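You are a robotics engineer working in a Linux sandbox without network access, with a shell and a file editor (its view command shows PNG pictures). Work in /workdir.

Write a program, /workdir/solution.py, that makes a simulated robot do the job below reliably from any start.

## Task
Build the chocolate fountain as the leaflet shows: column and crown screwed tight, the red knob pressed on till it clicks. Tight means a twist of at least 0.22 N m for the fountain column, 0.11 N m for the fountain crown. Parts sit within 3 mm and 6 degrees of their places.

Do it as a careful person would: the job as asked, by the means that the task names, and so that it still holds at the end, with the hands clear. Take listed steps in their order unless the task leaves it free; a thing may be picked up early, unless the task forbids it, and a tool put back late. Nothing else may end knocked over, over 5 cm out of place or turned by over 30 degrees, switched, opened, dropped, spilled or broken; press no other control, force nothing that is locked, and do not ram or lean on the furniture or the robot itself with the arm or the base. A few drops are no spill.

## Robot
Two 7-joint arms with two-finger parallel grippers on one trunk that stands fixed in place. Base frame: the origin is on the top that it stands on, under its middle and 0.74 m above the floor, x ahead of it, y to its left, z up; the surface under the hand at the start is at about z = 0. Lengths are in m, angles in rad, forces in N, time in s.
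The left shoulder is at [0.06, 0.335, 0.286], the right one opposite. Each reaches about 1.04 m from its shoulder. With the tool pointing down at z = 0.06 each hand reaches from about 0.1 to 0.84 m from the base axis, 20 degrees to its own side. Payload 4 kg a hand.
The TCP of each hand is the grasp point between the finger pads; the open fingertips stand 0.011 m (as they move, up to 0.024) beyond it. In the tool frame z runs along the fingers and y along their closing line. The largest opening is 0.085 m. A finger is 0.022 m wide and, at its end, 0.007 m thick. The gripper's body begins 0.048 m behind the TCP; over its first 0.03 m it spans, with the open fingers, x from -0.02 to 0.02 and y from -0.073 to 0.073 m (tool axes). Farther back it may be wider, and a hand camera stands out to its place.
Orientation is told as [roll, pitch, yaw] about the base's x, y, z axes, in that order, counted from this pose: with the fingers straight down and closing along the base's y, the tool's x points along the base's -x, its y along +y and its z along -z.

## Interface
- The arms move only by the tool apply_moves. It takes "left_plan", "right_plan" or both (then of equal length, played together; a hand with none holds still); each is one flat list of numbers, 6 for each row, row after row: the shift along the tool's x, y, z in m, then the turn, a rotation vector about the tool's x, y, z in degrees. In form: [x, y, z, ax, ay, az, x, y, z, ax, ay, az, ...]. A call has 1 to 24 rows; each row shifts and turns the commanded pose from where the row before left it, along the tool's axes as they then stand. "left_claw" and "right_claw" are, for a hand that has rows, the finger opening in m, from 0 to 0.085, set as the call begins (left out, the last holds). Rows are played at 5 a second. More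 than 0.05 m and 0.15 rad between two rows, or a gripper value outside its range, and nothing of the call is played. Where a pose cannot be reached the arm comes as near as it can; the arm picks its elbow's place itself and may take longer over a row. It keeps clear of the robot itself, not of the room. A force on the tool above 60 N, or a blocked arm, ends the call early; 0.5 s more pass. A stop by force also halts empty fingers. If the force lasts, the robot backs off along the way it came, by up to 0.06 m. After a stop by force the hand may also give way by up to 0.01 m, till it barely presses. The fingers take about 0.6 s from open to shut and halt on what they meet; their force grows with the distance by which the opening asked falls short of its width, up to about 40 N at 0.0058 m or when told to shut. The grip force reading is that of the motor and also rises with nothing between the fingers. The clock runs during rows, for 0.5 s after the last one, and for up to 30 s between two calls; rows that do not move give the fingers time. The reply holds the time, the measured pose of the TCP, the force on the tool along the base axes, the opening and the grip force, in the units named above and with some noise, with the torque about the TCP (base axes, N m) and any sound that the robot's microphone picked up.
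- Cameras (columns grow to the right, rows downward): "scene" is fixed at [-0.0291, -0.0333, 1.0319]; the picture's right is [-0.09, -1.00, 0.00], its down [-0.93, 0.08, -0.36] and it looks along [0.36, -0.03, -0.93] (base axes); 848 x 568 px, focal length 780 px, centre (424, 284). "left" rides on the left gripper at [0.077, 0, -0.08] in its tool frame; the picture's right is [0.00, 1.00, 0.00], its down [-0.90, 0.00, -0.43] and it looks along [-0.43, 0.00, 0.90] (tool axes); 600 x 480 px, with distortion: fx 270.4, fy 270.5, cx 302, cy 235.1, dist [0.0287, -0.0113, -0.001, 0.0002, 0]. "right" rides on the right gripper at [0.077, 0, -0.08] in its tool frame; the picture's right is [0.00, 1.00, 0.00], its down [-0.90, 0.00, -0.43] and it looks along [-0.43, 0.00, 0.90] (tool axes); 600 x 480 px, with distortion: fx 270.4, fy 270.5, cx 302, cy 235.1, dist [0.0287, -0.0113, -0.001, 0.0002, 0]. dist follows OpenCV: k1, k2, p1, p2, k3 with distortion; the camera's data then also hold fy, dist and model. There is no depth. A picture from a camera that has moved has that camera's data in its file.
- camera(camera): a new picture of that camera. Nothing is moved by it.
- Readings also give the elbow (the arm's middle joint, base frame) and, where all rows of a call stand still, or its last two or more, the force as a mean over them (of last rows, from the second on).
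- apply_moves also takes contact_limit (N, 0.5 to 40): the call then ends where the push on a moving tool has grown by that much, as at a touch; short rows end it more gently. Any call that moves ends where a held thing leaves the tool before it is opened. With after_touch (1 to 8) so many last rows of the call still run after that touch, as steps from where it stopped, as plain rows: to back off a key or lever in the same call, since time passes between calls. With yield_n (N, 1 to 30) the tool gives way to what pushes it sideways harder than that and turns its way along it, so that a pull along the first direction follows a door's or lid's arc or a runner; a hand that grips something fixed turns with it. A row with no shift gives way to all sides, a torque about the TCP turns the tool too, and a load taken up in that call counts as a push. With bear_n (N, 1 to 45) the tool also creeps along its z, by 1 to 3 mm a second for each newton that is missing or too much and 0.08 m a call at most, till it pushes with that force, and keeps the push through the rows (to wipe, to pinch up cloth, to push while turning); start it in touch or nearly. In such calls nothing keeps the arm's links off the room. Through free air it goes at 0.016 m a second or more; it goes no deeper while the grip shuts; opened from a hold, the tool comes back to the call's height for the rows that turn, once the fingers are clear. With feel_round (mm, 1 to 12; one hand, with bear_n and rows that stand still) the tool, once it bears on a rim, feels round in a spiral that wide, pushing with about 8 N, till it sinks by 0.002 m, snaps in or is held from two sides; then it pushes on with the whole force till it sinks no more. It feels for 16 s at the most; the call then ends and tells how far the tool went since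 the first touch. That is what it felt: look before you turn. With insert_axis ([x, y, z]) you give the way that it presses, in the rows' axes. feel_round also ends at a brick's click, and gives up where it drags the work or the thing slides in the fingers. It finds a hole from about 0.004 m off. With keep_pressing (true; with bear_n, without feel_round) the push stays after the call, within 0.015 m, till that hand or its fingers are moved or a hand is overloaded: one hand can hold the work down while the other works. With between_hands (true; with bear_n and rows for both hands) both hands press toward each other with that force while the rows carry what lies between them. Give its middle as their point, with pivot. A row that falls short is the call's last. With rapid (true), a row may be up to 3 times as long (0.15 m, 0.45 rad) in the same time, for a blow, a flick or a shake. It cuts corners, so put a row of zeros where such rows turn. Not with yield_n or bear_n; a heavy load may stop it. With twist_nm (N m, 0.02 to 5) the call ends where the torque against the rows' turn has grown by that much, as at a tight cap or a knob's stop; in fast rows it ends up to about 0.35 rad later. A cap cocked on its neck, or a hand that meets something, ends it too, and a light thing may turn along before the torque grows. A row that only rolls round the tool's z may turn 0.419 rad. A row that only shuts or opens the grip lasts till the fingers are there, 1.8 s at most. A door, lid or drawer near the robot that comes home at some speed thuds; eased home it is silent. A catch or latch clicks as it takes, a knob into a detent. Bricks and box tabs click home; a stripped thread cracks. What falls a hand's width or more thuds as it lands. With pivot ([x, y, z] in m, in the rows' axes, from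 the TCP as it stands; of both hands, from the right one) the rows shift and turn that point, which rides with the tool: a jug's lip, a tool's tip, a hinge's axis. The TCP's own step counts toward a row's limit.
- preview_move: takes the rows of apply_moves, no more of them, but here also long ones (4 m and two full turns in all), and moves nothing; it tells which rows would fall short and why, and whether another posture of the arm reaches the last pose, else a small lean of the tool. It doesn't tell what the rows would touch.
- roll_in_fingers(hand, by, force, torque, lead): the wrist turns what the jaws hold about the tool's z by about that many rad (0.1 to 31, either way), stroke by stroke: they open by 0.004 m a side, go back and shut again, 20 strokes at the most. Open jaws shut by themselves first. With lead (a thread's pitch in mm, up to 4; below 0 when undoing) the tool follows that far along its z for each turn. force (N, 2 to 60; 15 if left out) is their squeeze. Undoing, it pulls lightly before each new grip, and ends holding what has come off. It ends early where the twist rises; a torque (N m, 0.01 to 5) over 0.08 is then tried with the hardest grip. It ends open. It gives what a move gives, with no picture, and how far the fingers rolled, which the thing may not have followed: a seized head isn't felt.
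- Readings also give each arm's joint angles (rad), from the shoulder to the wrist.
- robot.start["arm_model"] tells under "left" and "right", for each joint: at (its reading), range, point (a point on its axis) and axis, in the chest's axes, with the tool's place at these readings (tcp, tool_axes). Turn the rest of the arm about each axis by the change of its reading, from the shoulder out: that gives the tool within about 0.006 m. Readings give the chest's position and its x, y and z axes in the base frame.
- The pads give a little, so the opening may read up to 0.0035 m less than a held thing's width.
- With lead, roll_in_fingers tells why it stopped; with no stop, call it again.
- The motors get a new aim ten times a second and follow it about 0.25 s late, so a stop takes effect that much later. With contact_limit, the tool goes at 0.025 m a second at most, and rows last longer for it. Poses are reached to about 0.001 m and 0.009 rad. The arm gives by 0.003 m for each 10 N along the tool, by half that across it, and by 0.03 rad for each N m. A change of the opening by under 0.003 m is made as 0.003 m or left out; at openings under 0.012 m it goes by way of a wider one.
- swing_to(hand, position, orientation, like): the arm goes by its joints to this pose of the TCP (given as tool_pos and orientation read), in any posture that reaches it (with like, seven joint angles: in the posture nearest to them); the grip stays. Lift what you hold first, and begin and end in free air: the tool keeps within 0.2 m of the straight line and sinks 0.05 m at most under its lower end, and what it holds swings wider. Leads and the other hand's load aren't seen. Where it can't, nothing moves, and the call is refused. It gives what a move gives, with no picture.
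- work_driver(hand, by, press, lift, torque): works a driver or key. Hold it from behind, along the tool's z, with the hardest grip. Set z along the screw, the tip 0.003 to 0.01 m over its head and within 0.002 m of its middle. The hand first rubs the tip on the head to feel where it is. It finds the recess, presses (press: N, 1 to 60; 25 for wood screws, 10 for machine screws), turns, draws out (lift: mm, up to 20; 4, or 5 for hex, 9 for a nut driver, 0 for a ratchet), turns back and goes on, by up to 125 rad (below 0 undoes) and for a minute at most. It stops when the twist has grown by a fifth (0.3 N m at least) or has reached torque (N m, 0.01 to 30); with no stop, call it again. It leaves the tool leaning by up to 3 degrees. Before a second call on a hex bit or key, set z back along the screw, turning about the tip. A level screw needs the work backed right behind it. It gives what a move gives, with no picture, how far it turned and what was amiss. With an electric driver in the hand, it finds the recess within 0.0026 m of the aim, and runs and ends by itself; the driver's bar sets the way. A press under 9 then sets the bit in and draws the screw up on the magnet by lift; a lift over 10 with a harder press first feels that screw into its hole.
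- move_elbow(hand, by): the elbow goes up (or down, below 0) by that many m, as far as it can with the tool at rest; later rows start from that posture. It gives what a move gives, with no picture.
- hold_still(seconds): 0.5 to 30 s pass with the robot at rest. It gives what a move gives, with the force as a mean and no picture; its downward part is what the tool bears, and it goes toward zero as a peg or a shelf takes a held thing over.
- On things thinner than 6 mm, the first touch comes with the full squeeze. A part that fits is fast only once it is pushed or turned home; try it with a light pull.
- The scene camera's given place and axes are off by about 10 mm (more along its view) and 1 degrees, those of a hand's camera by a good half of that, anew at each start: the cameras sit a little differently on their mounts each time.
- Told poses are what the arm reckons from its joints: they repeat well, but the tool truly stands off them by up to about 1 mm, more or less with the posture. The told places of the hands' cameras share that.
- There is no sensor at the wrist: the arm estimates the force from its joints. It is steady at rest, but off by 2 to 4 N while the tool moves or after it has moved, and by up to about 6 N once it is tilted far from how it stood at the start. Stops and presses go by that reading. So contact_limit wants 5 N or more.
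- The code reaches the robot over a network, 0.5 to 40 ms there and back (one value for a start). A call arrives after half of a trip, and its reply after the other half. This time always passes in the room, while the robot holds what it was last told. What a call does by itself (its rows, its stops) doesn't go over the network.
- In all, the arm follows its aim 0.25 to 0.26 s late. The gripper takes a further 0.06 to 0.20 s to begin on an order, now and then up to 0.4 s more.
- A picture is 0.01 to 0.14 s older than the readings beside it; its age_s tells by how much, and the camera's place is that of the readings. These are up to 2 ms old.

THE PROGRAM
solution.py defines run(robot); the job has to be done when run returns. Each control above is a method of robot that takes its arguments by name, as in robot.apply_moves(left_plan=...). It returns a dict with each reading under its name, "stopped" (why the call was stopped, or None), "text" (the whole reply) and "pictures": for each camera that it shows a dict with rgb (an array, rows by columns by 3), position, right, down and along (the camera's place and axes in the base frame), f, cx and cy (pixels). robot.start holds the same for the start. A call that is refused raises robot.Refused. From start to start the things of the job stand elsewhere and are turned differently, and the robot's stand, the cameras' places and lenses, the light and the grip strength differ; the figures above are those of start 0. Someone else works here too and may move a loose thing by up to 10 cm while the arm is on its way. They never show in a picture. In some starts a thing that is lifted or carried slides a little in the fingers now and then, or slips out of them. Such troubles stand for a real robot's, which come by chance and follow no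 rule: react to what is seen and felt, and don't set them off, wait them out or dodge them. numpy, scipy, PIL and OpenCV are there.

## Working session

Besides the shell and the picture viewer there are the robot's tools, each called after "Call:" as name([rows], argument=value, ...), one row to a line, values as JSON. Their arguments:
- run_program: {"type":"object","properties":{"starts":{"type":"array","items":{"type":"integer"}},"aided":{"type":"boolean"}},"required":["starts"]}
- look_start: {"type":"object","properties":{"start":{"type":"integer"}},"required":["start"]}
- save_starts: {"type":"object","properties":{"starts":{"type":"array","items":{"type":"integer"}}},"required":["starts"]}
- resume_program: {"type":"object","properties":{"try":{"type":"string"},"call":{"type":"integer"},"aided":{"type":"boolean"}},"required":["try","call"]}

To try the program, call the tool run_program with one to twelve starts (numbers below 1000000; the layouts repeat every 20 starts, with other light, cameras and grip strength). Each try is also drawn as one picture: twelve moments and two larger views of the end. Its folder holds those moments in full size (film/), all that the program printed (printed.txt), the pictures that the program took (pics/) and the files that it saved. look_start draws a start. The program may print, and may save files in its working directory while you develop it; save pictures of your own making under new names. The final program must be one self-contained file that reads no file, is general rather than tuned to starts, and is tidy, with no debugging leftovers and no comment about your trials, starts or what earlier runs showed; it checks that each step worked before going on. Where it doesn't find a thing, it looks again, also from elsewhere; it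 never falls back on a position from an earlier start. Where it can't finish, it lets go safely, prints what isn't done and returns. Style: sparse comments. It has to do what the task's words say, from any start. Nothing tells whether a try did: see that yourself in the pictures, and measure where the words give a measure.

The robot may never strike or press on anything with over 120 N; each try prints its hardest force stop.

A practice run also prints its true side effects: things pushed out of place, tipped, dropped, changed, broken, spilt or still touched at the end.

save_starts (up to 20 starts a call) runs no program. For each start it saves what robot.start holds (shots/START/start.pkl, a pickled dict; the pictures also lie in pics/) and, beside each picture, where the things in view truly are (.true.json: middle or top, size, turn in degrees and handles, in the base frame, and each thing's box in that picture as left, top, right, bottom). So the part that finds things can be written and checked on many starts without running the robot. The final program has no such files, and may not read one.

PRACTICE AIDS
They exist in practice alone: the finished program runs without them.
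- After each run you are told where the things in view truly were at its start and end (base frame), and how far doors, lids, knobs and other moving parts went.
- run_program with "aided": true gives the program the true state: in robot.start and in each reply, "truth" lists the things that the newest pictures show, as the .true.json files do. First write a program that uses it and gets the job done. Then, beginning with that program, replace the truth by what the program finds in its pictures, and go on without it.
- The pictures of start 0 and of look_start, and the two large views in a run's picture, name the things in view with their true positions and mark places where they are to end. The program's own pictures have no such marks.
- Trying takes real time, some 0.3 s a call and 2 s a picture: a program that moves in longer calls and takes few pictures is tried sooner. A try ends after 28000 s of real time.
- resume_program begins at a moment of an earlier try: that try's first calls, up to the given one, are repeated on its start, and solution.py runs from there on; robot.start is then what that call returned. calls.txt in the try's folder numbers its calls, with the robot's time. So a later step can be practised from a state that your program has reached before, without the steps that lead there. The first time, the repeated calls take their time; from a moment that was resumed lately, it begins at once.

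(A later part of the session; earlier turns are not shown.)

Call:
run_program(starts=[1,2,3,4,5,11], aided=true)

```text
start 1: the program ran to its end; ended at 652 s after 352 calls; force stops 0; side effects: none; picture: runs/019_start1/film.png
truly, at the start (base frame, m): fountain base middle [0.35, -0.052, 0.042], turned -97.0 degrees; fountain basin middle [0.394, 0.265, 0.021], turned -89.0 degrees; fountain auger middle [0.326, 0.115, 0.097], turned -89.0 degrees; large fountain tier middle [0.377, -0.373, 0.02], turned -94.0 degrees; middle fountain tier middle [0.255, -0.24, 0.02], turned -94.0 degrees; small fountain tier middle [0.231, -0.384, 0.02], turned -94.0 degrees; fountain column middle [0.436, 0.116, 0.079], turned -89.0 degrees; fountain crown middle [0.251, 0.304, 0.019], turned -89.0 degrees; auger knob middle [0.252, 0.204, 0.016], turned -89.0 degrees; leaflet middle [0.636, -0.162, 0.133], turned -90.0 degrees; basin tray middle [0.355, 0.22, 0.017], turned -89.0 degrees; tier tray middle [0.321, -0.315, 0.006], turned -94.0 degrees
truly, at the end (base frame, m): fountain base middle [0.35, -0.052, 0.042], turned -97.0 degrees; fountain basin middle [0.35, -0.051, 0.072], turned 75.0 degrees; fountain auger middle [0.35, -0.052, 0.163], turned -149.0 degrees; large fountain tier middle [0.35, -0.052, 0.096], turned -89.0 degrees; middle fountain tier middle [0.35, -0.052, 0.131], turned -123.0 degrees; small fountain tier middle [0.35, -0.052, 0.166], turned -49.0 degrees; fountain column middle [0.35, -0.052, 0.133], turned -170.0 degrees; fountain crown middle [0.35, -0.052, 0.213], turned -57.0 degrees; auger knob middle [0.35, -0.052, 0.255], turned -15.0 degrees
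 0.77 [ 0.3506 -0.0519  0.198 ] ax[0. 0.] err [ 0.6  0.1 -0.5] tilt 0
     fit v[70] seat<insert auger: 0.77 [ 0.3505 -0.0519  0.073 ] ax[-0.  0.] err [0.5 0.1 0. ] tilt 0
  #337 630s l grip<let_go<put_on p[ 0.3526 -0.0483  0.2785] o[  -0.3  -20.6 -120. ] F[-1.7, -0.3, -0.5] w0.0500 q[ 0.7  0.4  0.   1.5 -0.4  1.2 -1.6] 
  #338 631s l go<let_go<put_on p[ 0.3577 -0.0391  0.3083] o[  -0.2  -20.6 -120. ] F[-0.4, -0.1, 0.3] w0.0500 q[ 0.7  0.4  0.   1.5 -0.4  1.3 -1.6] 
     fit v[71] on_fountain<sits knob: 0.71 [ 0.3511 -0.0509  0.2449] ax[-0.001  0.003] err [1.1 1.1 0.4] tilt 0
== press knob cpu 56
  #341 634s l swing<swing<travel p[ 0.3601 -0.0511  0.3559] o[   4.6   -8.4 -125.9] F[0.8, -0.5, -0.5] w0.0500 q[ 0.8  0.3  0.   1.3 -0.1  1.4 -1.7] dq 0.03 
  #342 635s l swing<swing<travel p[ 0.35   -0.0527  0.312 ] o[   0.     0.  -134.9] F[-0.8, -1.7, 2.2] w0.0500 q[ 0.9  0.4  0.   1.3  0.   1.4 -1.7] dq 0.00 
     fit v[72] locate<come_over stack9: 0.69 [ 0.3511 -0.0516 -0.0001] ax[-0.002 -0.001] err [ 1.   0.4 -0.6] tilt 0
     fit v[72] on_fountain<top_of knob: 0.68 [ 0.3515 -0.051   0.2457] ax[-0.014 -0.017] err [1.3 0.8 1.2] tilt 0
  #345 638s l grip<press<run p[ 0.3503 -0.0523  0.3123] o[   0.    -0.1 -134.8] F[-0.8, -1.8, 2.0] w0.0000 q[ 0.9  0.4  0.   1.3  0.   1.4 -1.7] 
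  #346 639s l go<settle<press p[ 0.3512 -0.0512  0.2988] o[   0.    -0.1 -134.7] F[0.4, -2.2, 2.8] w0.0000 q[ 0.9  0.4  0.   1.3  0.   1.4 -1.7] 
  #347 641s l press<run<run p[ 0.3513 -0.0521  0.2915] o[   0.    -0.1 -134.8] F[2.2, -0.8, 2.8] w0.0000 q[ 0.9  0.4  0.   1.4  0.   1.4 -1.7] >> ['stopped in row 7 (left hand): the force on the tool changed by as much as was asked; the commanded pose now li']
  #348 643s l press<run<run p[ 0.3514 -0.0525  0.2911] o[   0.6   -0.1 -134.8] F[2.2, -0.2, 18.4] w0.0000 q[ 0.9  0.4 -0.   1.4  0.   1.3 -1.7] 
  #349 645s l press<run<run p[ 0.3529 -0.0538  0.29  ] o[   1.2   -0.2 -134.8] F[0.7, 1.2, 32.0] w0.0000 q[ 0.9  0.4 -0.   1.4  0.   1.3 -1.7] >> ['heard: snap']
  #350 646s l go<press<run p[ 0.3494 -0.0492  0.2939] o[  -1.    -0.1 -135.3] F[1.1, -1.1, 0.8] w0.0000 q[ 0.9  0.4 -0.   1.4 -0.   1.4 -1.7] 
The fountain is built.
  #351 647s l go<rise<back_off p[ 0.3492 -0.0497  0.3129] o[  -1.2    0.2 -135.3] F[1.5, -0.9, -0.5] w0.0000 q[ 0.9  0.4  0.   1.3  0.   1.4 -1.7] 
  #352 652s l swing<swing<park p[0.2502 0.3086 0.4496] o[ -0.1   0.3 180. ] F[0.9, -1.3, 0.3] w0.0000 q[ 0.1 -0.3  0.   1.6  0.   1.8 -0.1] dq 0.02 
calls 352 looks 73 cpu 56

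start 2: the program ran to its end; ended at 690 s after 374 calls; force stops 0; side effects: none; picture: runs/019_start2/film.png
truly, at the start (base frame, m): fountain base middle [0.314, -0.007, 0.042], turned -112.0 degrees; fountain basin middle [0.365, 0.31, 0.021], turned -90.0 degrees; fountain auger middle [0.295, 0.16, 0.097], turned -90.0 degrees; large fountain tier middle [0.375, -0.325, 0.02], turned -79.0 degrees; middle fountain tier middle [0.224, -0.226, 0.02], turned -79.0 degrees; small fountain tier middle [0.236, -0.372, 0.02], turned -79.0 degrees; fountain column middle [0.405, 0.16, 0.079], turned -90.0 degrees; auger knob middle [0.222, 0.25, 0.016], turned -90.0 degrees; basin tray middle [0.325, 0.265, 0.017], turned -90.0 degrees; leaflet middle [0.59, -0.005, 0.133], turned -90.0 degrees; tier tray middle [0.306, -0.282, 0.006], turned -79.0 degrees
truly, at the end (base frame, m): fountain base middle [0.314, -0.007, 0.042], turned -112.0 degrees; fountain basin middle [0.314, -0.007, 0.072], turned 109.0 degrees; fountain auger middle [0.314, -0.007, 0.163], turned -105.0 degrees; large fountain tier middle [0.314, -0.007, 0.096], turned -93.0 degrees; middle fountain tier middle [0.314, -0.008, 0.131], turned -109.0 degrees; small fountain tier middle [0.314, -0.007, 0.166], turned -49.0 degrees; fountain column middle [0.314, -0.007, 0.133], turned -173.0 degrees; fountain crown middle [0.314, -0.007, 0.213], turned -62.0 degrees; auger knob middle [0.314, -0.007, 0.255], turned 0.0 degrees
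-0.0077  0.198 ] ax[0. 0.] err [ 0.2 -0.7 -0.5] tilt 0
     fit v[74] seat<insert auger: 0.81 [ 0.3137 -0.0074  0.073 ] ax[ 0.001 -0.   ] err [-0.2 -0.5  0. ] tilt 0
  #359 668s l grip<let_go<put_on p[ 0.3155 -0.003   0.2777] o[   0.3  -20.1 -105.3] F[-1.6, -0.1, -0.2] w0.0502 q[ 0.7  0.2  0.   1.8 -0.4  1.  -1.8] 
  #360 669s l go<let_go<put_on p[0.3176 0.0077 0.3073] o[   0.3  -20.  -105.3] F[-0.6, 0.0, -0.4] w0.0502 q[ 0.7  0.1  0.   1.8 -0.4  1.1 -1.8] 
     fit v[75] on_fountain<sits knob: 0.73 [ 0.3144 -0.0068  0.2443] ax[-0.004 -0.002] err [ 0.4  0.1 -0.2] tilt 0
== press knob cpu 58
  #363 672s l swing<swing<travel p[ 0.3222 -0.007   0.354 ] o[   6.5   -9.2 -119.3] F[-1.0, -3.2, 3.2] w0.0502 q[ 0.8  0.2 -0.   1.6 -0.1  1.3 -1.9] dq 0.02 
  #364 673s l swing<swing<travel p[ 0.3131 -0.0083  0.3127] o[   0.     0.1 -135. ] F[-1.5, -0.9, 2.8] w0.0502 q[ 0.9  0.3 -0.   1.5  0.   1.4 -1.7] dq 0.02 
     fit v[76] locate<come_over stack9: 0.71 [ 0.3141 -0.0069 -0.0003] ax[ 0.002 -0.001] err [ 0.2  0.  -0.8] tilt 0
     fit v[76] on_fountain<top_of knob: 0.62 [ 0.3149 -0.0063  0.2444] ax[-0.023 -0.014] err [ 0.7  0.5 -0.1] tilt 0
  #367 676s l grip<press<run p[ 0.3131 -0.0082  0.3126] o[   0.1    0.1 -134.8] F[-1.4, -1.0, 3.3] w0.0000 q[ 0.9  0.3 -0.   1.5  0.   1.4 -1.7] 
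  #368 676s l go<settle<press p[ 0.3137 -0.0066  0.2976] o[   0.     0.1 -134.8] F[-2.0, -1.4, 2.3] w0.0000 q[ 0.9  0.3 -0.   1.6  0.   1.3 -1.7] 
  #369 678s l press<run<run p[ 0.3152 -0.0066  0.2912] o[   0.1    0.1 -134.8] F[-2.1, -1.2, 1.5] w0.0000 q[ 0.9  0.3 -0.   1.6  0.   1.3 -1.7] >> ['stopped in row 7 (left hand): the force on the tool changed by as much as was asked; the commanded pose now li']
  #370 681s l press<run<run p[ 0.3155 -0.0074  0.2909] o[   0.7    0.  -134.8] F[-0.3, 0.2, 20.1] w0.0000 q[ 0.9  0.3 -0.   1.6  0.   1.3 -1.7] 
  #371 683s l press<run<run p[ 0.3165 -0.0093  0.2898] o[   1.2   -0.1 -134.9] F[-2.7, -0.5, 31.7] w0.0000 q[ 0.9  0.3 -0.   1.6  0.   1.3 -1.7] >> ['heard: snap']
  #372 684s l go<press<run p[ 0.313  -0.0043  0.2954] o[  -1.2    0.2 -134.9] F[-1.3, 0.5, 1.0] w0.0000 q[ 0.9  0.3 -0.   1.5  0.   1.3 -1.7] 
The fountain is built.
  #373 684s l go<rise<back_off p[ 0.3127 -0.0039  0.3115] o[  -1.3    0.2 -134.9] F[0.0, -0.9, 1.9] w0.0000 q[ 0.9  0.3 -0.   1.5  0.   1.4 -1.7] 
  #374 690s l swing<swing<park p[0.2496 0.3091 0.4501] o[  0.1   0.  179.9] F[0.0, -0.4, 1.9] w0.0000 q[ 0.1 -0.3  0.   1.6  0.   1.8 -0.1] dq 0.01 
calls 374 looks 77 cpu 58

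start 3: the program ran to its end; ended at 810 s after 411 calls; force stops 0; side effects: none; picture: runs/019_start3/film.png
truly, at the start (base frame, m): fountain base middle [0.347, 0.018, 0.042], turned -94.0 degrees; fountain basin middle [0.356, 0.362, 0.021], turned -89.0 degrees; fountain auger middle [0.287, 0.211, 0.097], turned -89.0 degrees; large fountain tier middle [0.344, -0.3, 0.02], turned -98.0 degrees; middle fountain tier middle [0.232, -0.159, 0.02], turned -98.0 degrees; small fountain tier middle [0.198, -0.3, 0.02], turned -98.0 degrees; fountain column middle [0.397, 0.213, 0.079], turned -89.0 degrees; fountain crown middle [0.212, 0.4, 0.019], turned -89.0 degrees; auger knob middle [0.213, 0.3, 0.016], turned -89.0 degrees; leaflet middle [0.588, 0.028, 0.133], turned -90.0 degrees; basin tray middle [0.316, 0.317, 0.017], turned -89.0 degrees; tier tray middle [0.292, -0.238, 0.006], turned -98.0 degrees
truly, at the end (base frame, m): fountain base middle [0.347, 0.019, 0.042], turned -96.0 degrees; fountain basin middle [0.347, 0.019, 0.072], turned 132.0 degrees; fountain auger middle [0.348, 0.019, 0.163], turned -134.0 degrees; large fountain tier middle [0.347, 0.019, 0.096], turned -98.0 degrees; middle fountain tier middle [0.348, 0.019, 0.131], turned -143.0 degrees; small fountain tier middle [0.348, 0.019, 0.166], turned -83.0 degrees; fountain column middle [0.347, 0.019, 0.133], turned -158.0 degrees; fountain crown middle [0.347, 0.019, 0.213], turned -72.0 degrees; auger knob middle [0.348, 0.019, 0.255], turned -74.0 degrees
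as was asked; the commanded pose now li']
     fit v[83] in_hand<insert knob: 0.68 [0.3503 0.0212 0.2446] ax[-0.002 -0.002] err [2.3 2.2 0.1] tilt 1
     fit v[83] seat<insert crown: 0.74 [0.3494 0.0199 0.1979] ax[-0.     0.001] err [ 2.4  0.9 -0.6] tilt 0
     fit v[83] seat<insert auger: 0.73 [0.3498 0.0197 0.073 ] ax[-0.  0.] err [1.8 0.7 0. ] tilt 0
  #397 790s l grip<let_go<put_on p[0.3516 0.0272 0.2775] o[  -0.7  -34.4 -104.6] F[-1.9, -0.3, -0.9] w0.0496 q[ 0.4  0.2  0.   1.9 -0.7  1.1 -1.3] 
  #398 791s l go<let_go<put_on p[0.356  0.0447 0.3026] o[  -0.6  -34.4 -104.7] F[-1.4, 0.5, -0.1] w0.0496 q[ 0.4  0.2  0.   1.8 -0.7  1.2 -1.3] 
     fit v[84] on_fountain<sits knob: 0.75 [0.3502 0.0201 0.2443] ax[-0.006  0.009] err [ 2.1  1.2 -0.2] tilt 0
== press knob cpu 60
  #401 793s l go<rise<swing p[0.356  0.0444 0.3127] o[  -0.6  -34.4 -104.7] F[-2.2, 0.7, -1.7] w0.0496 q[ 0.4  0.2  0.   1.8 -0.7  1.2 -1.4] 
  #402 795s l swing<swing<travel p[0.3823 0.0389 0.3267] o[   7.7  -15.8 -128.7] F[-1.4, 0.6, -0.6] w0.0496 q[ 0.5  0.2 -0.   1.6 -0.3  1.2 -1.4] dq 0.05 
  #403 797s l swing<swing<travel p[0.3497 0.0181 0.3124] o[  -0.1    0.3 -150. ] F[1.6, 1.1, 0.4] w0.0496 q[ 0.8  0.3 -0.   1.5  0.   1.4 -1.4] dq 0.04 
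     fit v[85] locate<come_over stack9: 0.64 [ 0.3497  0.0186 -0.0001] ax[-0.002  0.002] err [ 2.6 -0.3 -0.6] tilt 0
     fit v[85] on_fountain<top_of knob: 0.71 [0.3508 0.0192 0.2457] ax[-0.014  0.007] err [2.6 0.3 1.2] tilt 0
  #406 800s l grip<press<run p[0.3498 0.0183 0.3126] o[   0.     0.2 -149.9] F[1.6, 1.2, 0.5] w0.0000 q[ 0.8  0.3 -0.   1.5  0.   1.4 -1.4] 
  #407 801s l go<settle<press p[0.3503 0.0199 0.2982] o[  -0.1    0.2 -149.9] F[0.7, 0.7, 0.2] w0.0000 q[ 0.8  0.3 -0.   1.5  0.   1.3 -1.4] 
  #408 803s l press<run<run p[0.3511 0.0187 0.2911] o[   0.     0.2 -149.9] F[0.7, 1.3, 1.3] w0.0000 q[ 0.8  0.3 -0.   1.6  0.   1.3 -1.4] >> ['stopped in row 7 (left hand): the force on the tool changed by as much as was asked; the commanded pose now li']
  #409 805s l press<run<run p[0.3506 0.0179 0.2897] o[   0.7    0.3 -149.9] F[-0.1, 0.5, 20.6] w0.0000 q[ 0.8  0.3 -0.   1.6  0.   1.3 -1.4] >> ['heard: snap']
  #410 806s l go<press<run p[0.3503 0.0205 0.3026] o[  -0.6   -0.2 -149.9] F[0.3, 0.8, 2.0] w0.0000 q[ 0.8  0.3 -0.   1.5  0.   1.3 -1.3] 
The fountain is built.
  #411 810s l swing<swing<park p[0.2495 0.309  0.4493] o[   0.2   -0.2 -179.9] F[0.2, -2.5, 1.7] w0.0000 q[ 0.1 -0.3  0.   1.6 -0.   1.8 -0.1] dq 0.01 
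calls 411 looks 86 cpu 61

start 4: the program ran to its end; ended at 881 s after 433 calls; force stops 0; side effects: none; picture: runs/019_start4/film.png
truly, at the start (base frame, m): fountain base middle [0.326, -0.052, 0.042], turned -66.0 degrees; fountain basin middle [0.415, 0.26, 0.021], turned -90.0 degrees; fountain auger middle [0.345, 0.11, 0.097], turned -90.0 degrees; large fountain tier middle [0.368, -0.399, 0.02], turned -85.0 degrees; middle fountain tier middle [0.229, -0.285, 0.02], turned -85.0 degrees; small fountain tier middle [0.225, -0.43, 0.02], turned -85.0 degrees; fountain column middle [0.455, 0.11, 0.079], turned -90.0 degrees; fountain crown middle [0.272, 0.3, 0.019], turned -90.0 degrees; auger knob middle [0.272, 0.2, 0.016], turned -90.0 degrees; basin tray middle [0.375, 0.215, 0.017], turned -90.0 degrees; leaflet middle [0.646, -0.062, 0.133], turned -90.0 degrees; tier tray middle [0.304, -0.349, 0.006], turned -85.0 degrees
truly, at the end (base frame, m): fountain base middle [0.326, -0.052, 0.042], turned -66.0 degrees; fountain basin middle [0.326, -0.051, 0.072], turned 86.0 degrees; fountain auger middle [0.327, -0.052, 0.163], turned -145.0 degrees; large fountain tier middle [0.326, -0.052, 0.096], turned -87.0 degrees; middle fountain tier middle [0.326, -0.052, 0.131], turned -90.0 degrees; small fountain tier middle [0.326, -0.052, 0.166], turned -27.0 degrees; fountain column middle [0.326, -0.052, 0.133], turned -174.0 degrees; fountain crown middle [0.326, -0.052, 0.213], turned -167.0 degrees; auger knob middle [0.327, -0.052, 0.255], turned -29.0 degrees
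v[92] in_hand<insert knob: 0.59 [ 0.3257 -0.0514  0.2449] ax[-0.015 -0.009] err [-0.4  1.5  0.4] tilt 0
     fit v[92] seat<insert crown: 0.63 [ 0.3246 -0.0518  0.1981] ax[0.001 0.001] err [-1.4  0.2 -0.4] tilt 0
     fit v[92] seat<insert auger: 0.44 [ 0.3248 -0.0521  0.073 ] ax[-0.  0.] err [-1.2 -0.1 -0. ] tilt 0
  #418 862s l grip<let_go<put_on p[ 0.327  -0.0503  0.2778] o[   0.8  -24.6 -135.1] F[1.8, 2.2, -1.0] w0.0499 q[ 0.7  0.4  0.   1.5 -0.5  1.3 -1.3] 
  #419 864s l go<let_go<put_on p[ 0.3357 -0.0409  0.3056] o[   0.9  -24.6 -135.1] F[2.9, 1.9, -2.7] w0.0499 q[ 0.7  0.4  0.   1.5 -0.4  1.4 -1.3] 
     fit v[93] on_fountain<sits knob: 0.58 [ 0.3259 -0.0511  0.2445] ax[-0.013 -0.007] err [-0.3  0.9 -0. ] tilt 0
== press knob cpu 66
  #422 866s l swing<swing<travel p[ 0.3329 -0.0274  0.3631] o[   6.1  -15.8 -151.5] F[3.6, 1.1, -2.9] w0.0499 q[ 0.7  0.3  0.   1.4 -0.3  1.5 -1.2] dq 0.02 
  #423 868s l swing<swing<travel p[ 0.3233 -0.0518  0.3122] o[   0.1   -0.2 -165.1] F[1.8, 2.3, 0.2] w0.0499 q[ 0.9  0.4 -0.   1.4  0.   1.4 -1.2] dq 0.03 
     fit v[94] locate<come_over stack9: 0.60 [ 0.3251 -0.0506  0.0001] ax[ 0.    -0.004] err [-0.9  1.2 -0.4] tilt 0
     fit v[94] on_fountain<top_of knob: 0.47 [ 0.3259 -0.0517  0.2441] ax[-0.024 -0.006] err [-0.4  0.2 -0.4] tilt 0
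  #426 871s l grip<press<run p[ 0.3235 -0.0516  0.3125] o[   0.1   -0.2 -165. ] F[1.6, 2.3, 0.1] w0.0000 q[ 0.9  0.4 -0.   1.4  0.   1.4 -1.2] 
  #427 872s l go<settle<press p[ 0.326  -0.0516  0.2975] o[   0.1   -0.2 -165. ] F[2.3, 0.0, 0.6] w0.0000 q[ 0.9  0.4 -0.   1.4  0.   1.4 -1.2] 
  #428 874s l press<run<run p[ 0.3254 -0.0521  0.291 ] o[   0.3    0.  -165. ] F[2.8, 1.0, -1.7] w0.0000 q[ 0.9  0.4 -0.   1.4  0.   1.3 -1.2] >> ['stopped in row 8 (left hand): the force on the tool changed by as much as was asked; the commanded pose now li']
  #429 876s l press<run<run p[ 0.3261 -0.053   0.2895] o[   0.7    0.4 -165. ] F[3.1, 1.4, 19.4] w0.0000 q[ 0.9  0.4 -0.   1.4  0.   1.3 -1.2] >> ['heard: snap']
  #430 877s l go<press<run p[ 0.3245 -0.0506  0.298 ] o[  -0.6   -0.6 -165. ] F[4.3, 2.5, -1.5] w0.0000 q[ 0.9  0.4 -0.   1.4  0.   1.4 -1.2] 
The fountain is built.
  #431 877s l go<rise<back_off p[ 0.3245 -0.0504  0.3126] o[  -0.6   -0.5 -165. ] F[3.1, 1.1, -1.9] w0.0000 q[ 0.9  0.4 -0.   1.4  0.   1.4 -1.2] 
  #432 881s l swing<swing<park p[0.2495 0.3084 0.4501] o[   0.     0.2 -179.8] F[3.7, 0.7, -0.7] w0.0000 q[ 0.1 -0.3 -0.   1.6  0.   1.8 -0.1] dq 0.01 
calls 432 looks 95 cpu 66

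start 5: the program ran to its end; ended at 694 s after 354 calls; force stops 0; side effects: none; picture: runs/019_start5/film.png
truly, at the start (base frame, m): fountain base middle [0.395, -0.117, 0.042], turned -102.0 degrees; fountain basin middle [0.415, 0.21, 0.021], turned -90.0 degrees; fountain auger middle [0.345, 0.06, 0.097], turned -90.0 degrees; large fountain tier middle [0.386, -0.432, 0.02], turned -79.0 degrees; middle fountain tier middle [0.234, -0.334, 0.02], turned -79.0 degrees; small fountain tier middle [0.247, -0.48, 0.02], turned -79.0 degrees; fountain column middle [0.455, 0.06, 0.079], turned -90.0 degrees; fountain crown middle [0.272, 0.25, 0.019], turned -90.0 degrees; auger knob middle [0.272, 0.15, 0.016], turned -90.0 degrees; leaflet middle [0.641, -0.088, 0.133], turned -90.0 degrees; basin tray middle [0.375, 0.165, 0.017], turned -90.0 degrees; tier tray middle [0.316, -0.39, 0.006], turned -79.0 degrees
truly, at the end (base frame, m): fountain base middle [0.395, -0.117, 0.042], turned -102.0 degrees; fountain basin middle [0.395, -0.117, 0.072], turned 61.0 degrees; fountain auger middle [0.394, -0.117, 0.163], turned -105.0 degrees; large fountain tier middle [0.395, -0.117, 0.096], turned 146.0 degrees; middle fountain tier middle [0.395, -0.118, 0.131], turned 116.0 degrees; small fountain tier middle [0.395, -0.118, 0.166], turned -34.0 degrees; fountain column middle [0.395, -0.117, 0.133], turned -171.0 degrees; fountain crown middle [0.395, -0.117, 0.213], turned 169.0 degrees; auger knob middle [0.394, -0.117, 0.255], turned -15.0 degrees
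  fit v[68] in_hand<insert knob: 0.66 [ 0.394  -0.1172  0.2457] ax[0.002 0.002] err [1.  0.8 1.2] tilt 0
     fit v[68] seat<insert crown: 0.76 [ 0.3943 -0.1181  0.1981] ax[0. 0.] err [-0.7 -1.1 -0.4] tilt 0
     fit v[68] seat<insert auger: 0.71 [ 0.3935 -0.1178  0.073 ] ax[ 0. -0.] err [-0.5  0.2  0. ] tilt 0
  #340 674s l grip<let_go<put_on p[ 0.3965 -0.1135  0.2786] o[  -0.1  -20.  -119.7] F[1.4, -0.7, -2.1] w0.0500 q[ 0.7  0.5  0.   1.3 -0.4  1.3 -1.7] 
  #341 675s l go<let_go<put_on p[ 0.4014 -0.1043  0.3073] o[   0.1  -20.  -119.7] F[2.5, -1.5, -3.6] w0.0500 q[ 0.7  0.5  0.   1.2 -0.4  1.4 -1.7] 
     fit v[69] on_fountain<sits knob: 0.72 [ 0.3938 -0.1169  0.2456] ax[0.002 0.006] err [-0.2  1.1  1.1] tilt 0
== press knob cpu 51
  #344 678s l swing<swing<travel p[ 0.401  -0.1176  0.3606] o[   5.2   -8.6 -125.8] F[1.7, -1.0, -2.6] w0.0500 q[ 0.8  0.5  0.   1.  -0.1  1.5 -1.8] dq 0.01 
  #345 679s l swing<swing<travel p[ 0.3943 -0.1187  0.3121] o[   0.2    0.1 -135.1] F[1.1, -2.2, -1.0] w0.0500 q[ 0.9  0.6  0.   1.  -0.   1.5 -1.7] dq 0.01 
     fit v[70] locate<come_over stack9: 0.67 [ 0.3946 -0.1174 -0.0004] ax[-0.003 -0.002] err [-0.6 -0.5 -0.9] tilt 0
     fit v[70] on_fountain<top_of knob: 0.69 [ 0.3943 -0.1169  0.2461] ax[-0.013 -0.01 ] err [0.2 1.  1.6] tilt 0
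  #348 682s l grip<press<run p[ 0.3942 -0.1186  0.3122] o[   0.2    0.  -135. ] F[1.1, -1.6, -0.9] w0.0000 q[ 0.9  0.6  0.   1.  -0.   1.5 -1.7] 
  #349 683s l go<settle<press p[ 0.3939 -0.1164  0.2994] o[   0.2    0.  -135. ] F[0.9, 0.9, -0.9] w0.0000 q[ 0.9  0.6  0.   1.  -0.   1.5 -1.7] 
  #350 685s l press<run<run p[ 0.394  -0.1183  0.2915] o[   0.3   -0.1 -135. ] F[-0.8, 0.1, -0.6] w0.0000 q[ 0.9  0.6  0.   1.  -0.   1.5 -1.7] >> ['stopped in row 8 (left hand): the force on the tool changed by as much as was asked; the commanded pose now li']
  #351 687s l press<run<run p[ 0.3948 -0.1192  0.29  ] o[   0.9   -0.2 -135. ] F[0.0, 0.7, 20.1] w0.0000 q[ 0.9  0.6  0.   1.1 -0.   1.5 -1.7] >> ['heard: snap']
  #352 688s l go<press<run p[ 0.3932 -0.1153  0.2971] o[  -1.     0.1 -134.9] F[0.3, -0.5, -0.2] w0.0000 q[ 0.9  0.6  0.   1.  -0.   1.5 -1.7] 
The fountain is built.
  #353 689s l go<rise<back_off p[ 0.393  -0.1154  0.3122] o[  -1.     0.1 -135. ] F[1.0, 0.1, -0.7] w0.0000 q[ 0.9  0.6  0.   1.  -0.   1.6 -1.7] 
  #354 694s l swing<swing<park p[0.2497 0.3089 0.4499] o[   0.     0.1 -179.8] F[1.5, 0.4, -1.3] w0.0000 q[ 0.1 -0.3  0.   1.6  0.   1.8 -0.1] dq 0.01 
calls 354 looks 71 cpu 52

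start 11: the program ran to its end; ended at 643 s after 359 calls; force stops 0; side effects: none; picture: runs/019_start11/film.png
truly, at the start (base frame, m): fountain base middle [0.363, -0.007, 0.042], turned -98.0 degrees; fountain basin middle [0.365, 0.31, 0.021], turned -90.0 degrees; fountain auger middle [0.295, 0.16, 0.097], turned -90.0 degrees; large fountain tier middle [0.357, -0.342, 0.02], turned -91.0 degrees; middle fountain tier middle [0.229, -0.214, 0.02], turned -91.0 degrees; small fountain tier middle [0.211, -0.359, 0.02], turned -91.0 degrees; fountain column middle [0.405, 0.16, 0.079], turned -90.0 degrees; fountain crown middle [0.222, 0.35, 0.019], turned -90.0 degrees; auger knob middle [0.222, 0.25, 0.016], turned -90.0 degrees; leaflet middle [0.59, -0.005, 0.133], turned -90.0 degrees; basin tray middle [0.325, 0.265, 0.017], turned -90.0 degrees; tier tray middle [0.298, -0.286, 0.006], turned -91.0 degrees
truly, at the end (base frame, m): fountain base middle [0.363, -0.006, 0.042], turned -102.0 degrees; fountain basin middle [0.364, -0.006, 0.072], turned 89.0 degrees; fountain auger middle [0.363, -0.006, 0.163], turned -161.0 degrees; large fountain tier middle [0.363, -0.006, 0.096], turned -96.0 degrees; middle fountain tier middle [0.364, -0.006, 0.131], turned -141.0 degrees; small fountain tier middle [0.363, -0.006, 0.166], turned -67.0 degrees; fountain column middle [0.363, -0.006, 0.133], turned -179.0 degrees; fountain crown middle [0.363, -0.006, 0.213], turned -62.0 degrees; auger knob middle [0.363, -0.006, 0.255], turned -84.0 degrees
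[ 0.3634 -0.007   0.198 ] ax[0.    0.001] err [ 0.4 -1.  -0.5] tilt 0
     fit v[70] seat<insert auger: 0.73 [ 0.3633 -0.0071  0.073 ] ax[ 0. -0.] err [ 0.4 -1.1  0. ] tilt 0
  #344 621s l grip<let_go<put_on p[0.3657 0.0005 0.2789] o[  -2.   -34.5 -103.8] F[-1.8, -0.1, 2.9] w0.0502 q[ 0.5  0.3  0.   1.8 -0.7  1.1 -1.4] 
  #345 622s l go<let_go<put_on p[0.3706 0.0179 0.3044] o[  -1.9  -34.5 -103.8] F[-3.7, -1.1, 3.0] w0.0505 q[ 0.4  0.3  0.1  1.8 -0.7  1.2 -1.4] 
     fit v[71] on_fountain<sits knob: 0.73 [ 0.3636 -0.0066  0.2445] ax[-0.004  0.007] err [ 0.6  0.5 -0. ] tilt 0
== press knob cpu 54
  #348 625s l swing<swing<travel p[ 0.3957 -0.001   0.3528] o[   8.9  -18.3 -123.4] F[-2.4, -0.2, 1.2] w0.0502 q[ 0.6  0.2  0.   1.5 -0.3  1.3 -1.5] dq 0.04 
  #349 627s l swing<swing<travel p[ 0.3626 -0.0075  0.3123] o[   0.1   -0.1 -149.9] F[-0.1, 1.0, 1.0] w0.0502 q[ 0.8  0.3 -0.   1.4 -0.   1.4 -1.4] dq 0.01 
     fit v[72] locate<come_over stack9: 0.68 [ 0.3636 -0.0062 -0.0002] ax[-0.    -0.001] err [ 0.6 -0.3 -0.7] tilt 0
     fit v[72] on_fountain<top_of knob: 0.73 [ 0.3645 -0.0061  0.2454] ax[-0.005 -0.002] err [1.5 0.9 0.9] tilt 0
  #352 630s l grip<press<run p[ 0.3628 -0.0075  0.3121] o[   0.1   -0.2 -149.8] F[-0.1, 1.1, 1.0] w0.0000 q[ 0.8  0.4 -0.   1.4 -0.   1.4 -1.4] 
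  #353 631s l go<settle<press p[ 0.3648 -0.006   0.299 ] o[   0.1   -0.2 -149.8] F[-0.9, -1.0, 0.0] w0.0000 q[ 0.8  0.4 -0.   1.4 -0.   1.3 -1.4] 
  #354 633s l press<run<run p[ 0.3648 -0.0062  0.2911] o[   0.1   -0.2 -149.8] F[0.5, 0.5, 2.6] w0.0000 q[ 0.8  0.4 -0.   1.5 -0.   1.3 -1.4] >> ['stopped in row 6 (left hand): the force on the tool changed by as much as was asked; the commanded pose now li']
  #355 635s l press<run<run p[ 0.3657 -0.0071  0.2907] o[   0.8   -0.1 -149.8] F[-2.8, 0.5, 19.9] w0.0000 q[ 0.8  0.4 -0.   1.5 -0.   1.3 -1.4] 
  #356 637s l press<run<run p[ 0.3662 -0.0081  0.2895] o[   1.2    0.  -149.8] F[-3.4, 1.9, 32.1] w0.0000 q[ 0.8  0.4 -0.   1.5 -0.   1.3 -1.4] >> ['heard: snap']
  #357 638s l go<press<run p[ 0.3626 -0.0042  0.2954] o[  -1.2    0.1 -150.2] F[-0.1, -0.4, 0.6] w0.0000 q[ 0.8  0.4 -0.   1.4  0.   1.4 -1.4] 
The fountain is built.
  #358 638s l go<rise<back_off p[ 0.3629 -0.0046  0.3119] o[  -1.3    0.1 -150.2] F[-0.8, 1.9, 0.8] w0.0000 q[ 0.8  0.4 -0.   1.4  0.   1.4 -1.4] 
  #359 643s l swing<swing<park p[0.2495 0.3087 0.4499] o[   0.1   -0.1 -179.8] F[2.7, 0.3, 1.6] w0.0000 q[ 0.1 -0.3  0.   1.6 -0.   1.8 -0.1] dq 0.00 
calls 359 looks 73 cpu 55
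```

```bash
cd /workdir; cp -r src src_019; for s in 1 2 3 4 5 11; do echo; echo START $s; grep -n "While\|REFUSED\|Traceback\|heard\|det v\[.*locate\|search" runs/019_start$s/printed.txt | sed 's/p\[.*>>/>>/' | cut -c1-200; done
```

```text
START 1
276:     det v[55] locate<pick crown: 0.77 [0.3059 0.2508 0.0037] ax[-0.  0.] err [ 0.9 -0.2 -0.8] tilt 0
277:While trying to put on the crown: the crown has been moved.
374:  #349 645s l press<run<run >> ['heard: snap']

START 2
174:While trying to put on the large tier: the large tier slipped from the fingers.
185:     det v[35] search<put_on large tier: 0.81 [ 0.3765 -0.3245  0.0039] ax[-0.  0.] err [ 0.5  0.5 -0.1] tilt 0
187:     fit v[35, 36] search<put_on large tier: 0.82 [ 0.3765 -0.3246  0.0037] ax[-0.  0.] err [ 0.5  0.4 -0.3] tilt 0
188:     fit v[36] search<put_on large tier: 0.84 [ 0.3765 -0.3246  0.0037] ax[-0.  0.] err [ 0.5  0.4 -0.3] tilt 0
395:  #371 683s l press<run<run >> ['heard: snap']

START 3
46:     det v[10] search<survey crown: 0.00 
48:     det v[11] search<survey crown: 0.00 
50:     det v[12] search<survey crown: 0.00 
52:     det v[13] search<survey crown: 0.00 
57:     det v[14] search<survey crown: 0.52 [0.2153 0.4001 0.0039] ax[0. 0.] err [ 3.3  0.1 -0.6] tilt 0
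62:     det v[15] search<survey crown: 0.41 [0.2156 0.4002 0.0041] ax[-0. -0.] err [ 3.6  0.2 -0.4] tilt 0
66:     det v[16] search<survey crown: 0.00 
68:     det v[17] search<survey crown: 0.00 
70:     det v[18] search<survey crown: 0.62 [0.2125 0.4007 0.0039] ax[-0.  0.] err [ 0.5  0.7 -0.6] tilt 0
73:     det v[19] search<survey crown: 0.00 
76:     det v[20] search<survey crown: 0.63 [0.2127 0.4005 0.0038] ax[-0.  0.] err [ 0.7  0.5 -0.7] tilt 0
79:     det v[21] search<survey crown: 0.00 
84:     det v[22] search<survey crown: 0.72 [0.2157 0.4009 0.0042] ax[-0.  0.] err [ 3.7  0.9 -0.3] tilt 0
86:     det v[23] search<survey crown: 0.72 [0.2146 0.4012 0.004 ] ax[ 0. -0.] err [ 2.6  1.2 -0.5] tilt 0
89:     fit v[23, 24] search<survey crown: 0.58 [0.2144 0.4019 0.0017] ax[ 0. -0.] err [ 2.4  1.9 -2.8] tilt 0
90:     fit v[24] search<survey crown: 0.58 [0.2142 0.4014 0.0017] ax[ 0.    -0.001] err [ 2.2  1.4 -2.8] tilt 0
132:     det v[32] locate<check_on crown: 0.46 [0.2156 0.4008 0.0036] ax[-0.  0.] err [ 3.6  0.8 -0.9] tilt 0
424:  #409 805s l press<run<run >> ['heard: snap']

START 4
48:     det v[10] search<survey crown: 0.00 
50:     det v[11] search<survey crown: 0.52 [0.2718 0.3005 0.0039] ax[0. 0.] err [-0.2  0.5 -0.6] tilt 0
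52:     fit v[11, 12] search<survey crown: 0.51 [0.272  0.2998 0.0044] ax[ 0. -0.] err [ 0.  -0.2 -0.1] tilt 0
53:     fit v[12] search<survey crown: 0.52 [0.272  0.2997 0.0044] ax[ 0. -0.] err [ 0.  -0.3 -0.1] tilt 0
59:     det v[13] locate<check_on base: 0.50 [ 0.3241 -0.0527 -0.0001] ax[0. 0.] err [-1.9 -0.7 -0.6] tilt 0
64:     det v[13] locate<check_on small tier: 0.51 [ 0.2223 -0.4302  0.0036] ax[-0. -0.] err [-2.7 -0.2 -0.4] tilt 0
67:     det v[13] locate<check_on crown: 0.53 [0.27   0.3001 0.004 ] ax[ 0. -0.] err [-2.   0.1 -0.5] tilt 0
70:     det v[14] locate<pick basin: 0.77 [0.3761 0.233  0.0045] ax[ 0.002 -0.   ] err [-1.9 -0.   0.5] tilt 0
71:While trying to put on the basin: the basin has been moved.
78:     det v[15] locate<check_on base: 0.50 [ 0.3242 -0.0529  0.    ] ax[-0.     0.001] err [-1.8 -0.9 -0.5] tilt 0
83:     det v[15] locate<check_on small tier: 0.50 [ 0.2222 -0.4302  0.0038] ax[-0. -0.] err [-2.8 -0.2 -0.2] tilt 0
97:     det v[18] locate<put_on base: 0.36 [ 0.3256 -0.0507 -0.0006] ax[ 0. -0.] err [-0.4  1.3 -1.1] tilt 0
100:     det v[19] search<put_on base: 0.39 [ 0.324  -0.051   0.0001] ax[-0.    -0.001] err [-2.   0.9 -0.4] tilt 0
102:     fit v[19, 20] search<put_on base: 0.41 [ 0.3242 -0.0511 -0.0002] ax[ 0.    -0.002] err [-1.8  0.9 -0.7] tilt 0
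103:     fit v[20] search<put_on base: 0.45 [ 0.325  -0.0511 -0.0003] ax[ 0.    -0.002] err [-1.   0.8 -0.8] tilt 0
104:     det v[21] search<put_on base: 0.17 [ 0.3251 -0.051  -0.0003] ax[ 0. -0.] err [-0.9  1.  -0.8] tilt 0
106:     det v[22] search<put_on base: 0.40 [ 0.324  -0.0511  0.0005] ax[-0.    -0.001] err [-2.   0.8 -0. ] tilt 0
108:     fit v[22, 23] search<put_on base: 0.41 [ 0.3243 -0.0513  0.0013] ax[ 0.    -0.001] err [-1.7  0.6  0.8] tilt 0
109:     fit v[23] search<put_on base: 0.36 [ 0.3247 -0.0514  0.0013] ax[ 0.001 -0.002] err [-1.3  0.5  0.8] tilt 0
110:     det v[24] search<put_on base: 0.19 [ 0.325  -0.0512 -0.0004] ax[ 0. -0.] err [-1.   0.8 -0.9] tilt 0
112:     det v[25] search<put_on base: 0.00 
114:     det v[26] search<put_on base: 0.60 [ 0.3243 -0.0528 -0.0008] ax[0. 0.] err [-1.7 -0.8 -1.3] tilt 0
116:     fit v[26, 27] search<put_on base: 0.62 [ 0.324  -0.0535 -0.0017] ax[0.001 0.001] err [-1.9 -1.5 -2.2] tilt 0
117:     fit v[27] search<put_on base: 0.00 [ 0.324  -0.0535 -0.0017] ax[0.001 0.001] err [-1.9 -1.5 -2.2] tilt 0
120:     det v[28] search<put_on base: 0.00 
122:     det v[29] search<put_on base: 0.00 
124:     det v[30] search<put_on base: 0.18 [ 0.3559 -0.0233  0.0001] ax[-0. -0.] err [29.9 28.7 -0.4] tilt 0
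127:     det v[31] search<put_on base: 0.18 [ 0.3398 -0.0041  0.    ] ax[-0.  0.] err [13.8 48.  -0.5] tilt 0
130:     det v[32] search<put_on base: 0.16 [ 0.3567 -0.0642 -0.0004] ax[-0.  0.] err [ 30.7 -12.2  -0.9] tilt 0
133:     det v[33] search<put_on base: 0.07 [ 0.297  -0.0833 -0.0001] ax[-0.  0.] err [-29.  -31.3  -0.6] tilt 0
136:     det v[34] search<put_on base: 0.00 
139:     det v[35] search<put_on base: 0.00 
143:     det v[36] search<put_on base: 0.00 
144:REFUSED swing_to it found no way there; nothing moved {'hand': 'left', 'position': [0.4713623662538551, -0.10990001774349652, 0.6779031128773549], 'like': [0.8167801482417827, 0.32053423355980265,
145:While trying to put on the basin: a move was refused: it found no way there; nothing moved.
152:     det v[37] locate<put_on base: 0.43 [ 0.3256 -0.0511 -0.0002] ax[-0. -0.] err [-0.4  0.9 -0.7] tilt 0
260:     det v[58] locate<put_on stack4: 0.52 [ 0.3234 -0.0519  0.0008] ax[ 0.001 -0.001] err [-2.5  0.1  0.3] tilt 0
371:     det v[80] locate<pick crown: 0.52 [0.2707 0.3002 0.0043] ax[ 0. -0.] err [-1.3  0.2 -0.2] tilt 0
378:     det v[81] locate<put_on stack7: 0.11 [ 0.2848  0.0726 -0.0002] ax[-0. -0.] err [-41.2 124.6  -0.7] tilt 0
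455:  #429 876s l press<run<run >> ['heard: snap']

START 5
372:  #351 687s l press<run<run >> ['heard: snap']

START 11
335:     det v[64] locate<pick knob: 0.53 [0.29   0.2394 0.0051] ax[-0.  0.] err [ 1.  -0.6  0.6] tilt 0
336:While trying to put on the knob: the knob has been moved.
384:  #356 637s l press<run<run >> ['heard: snap']
```

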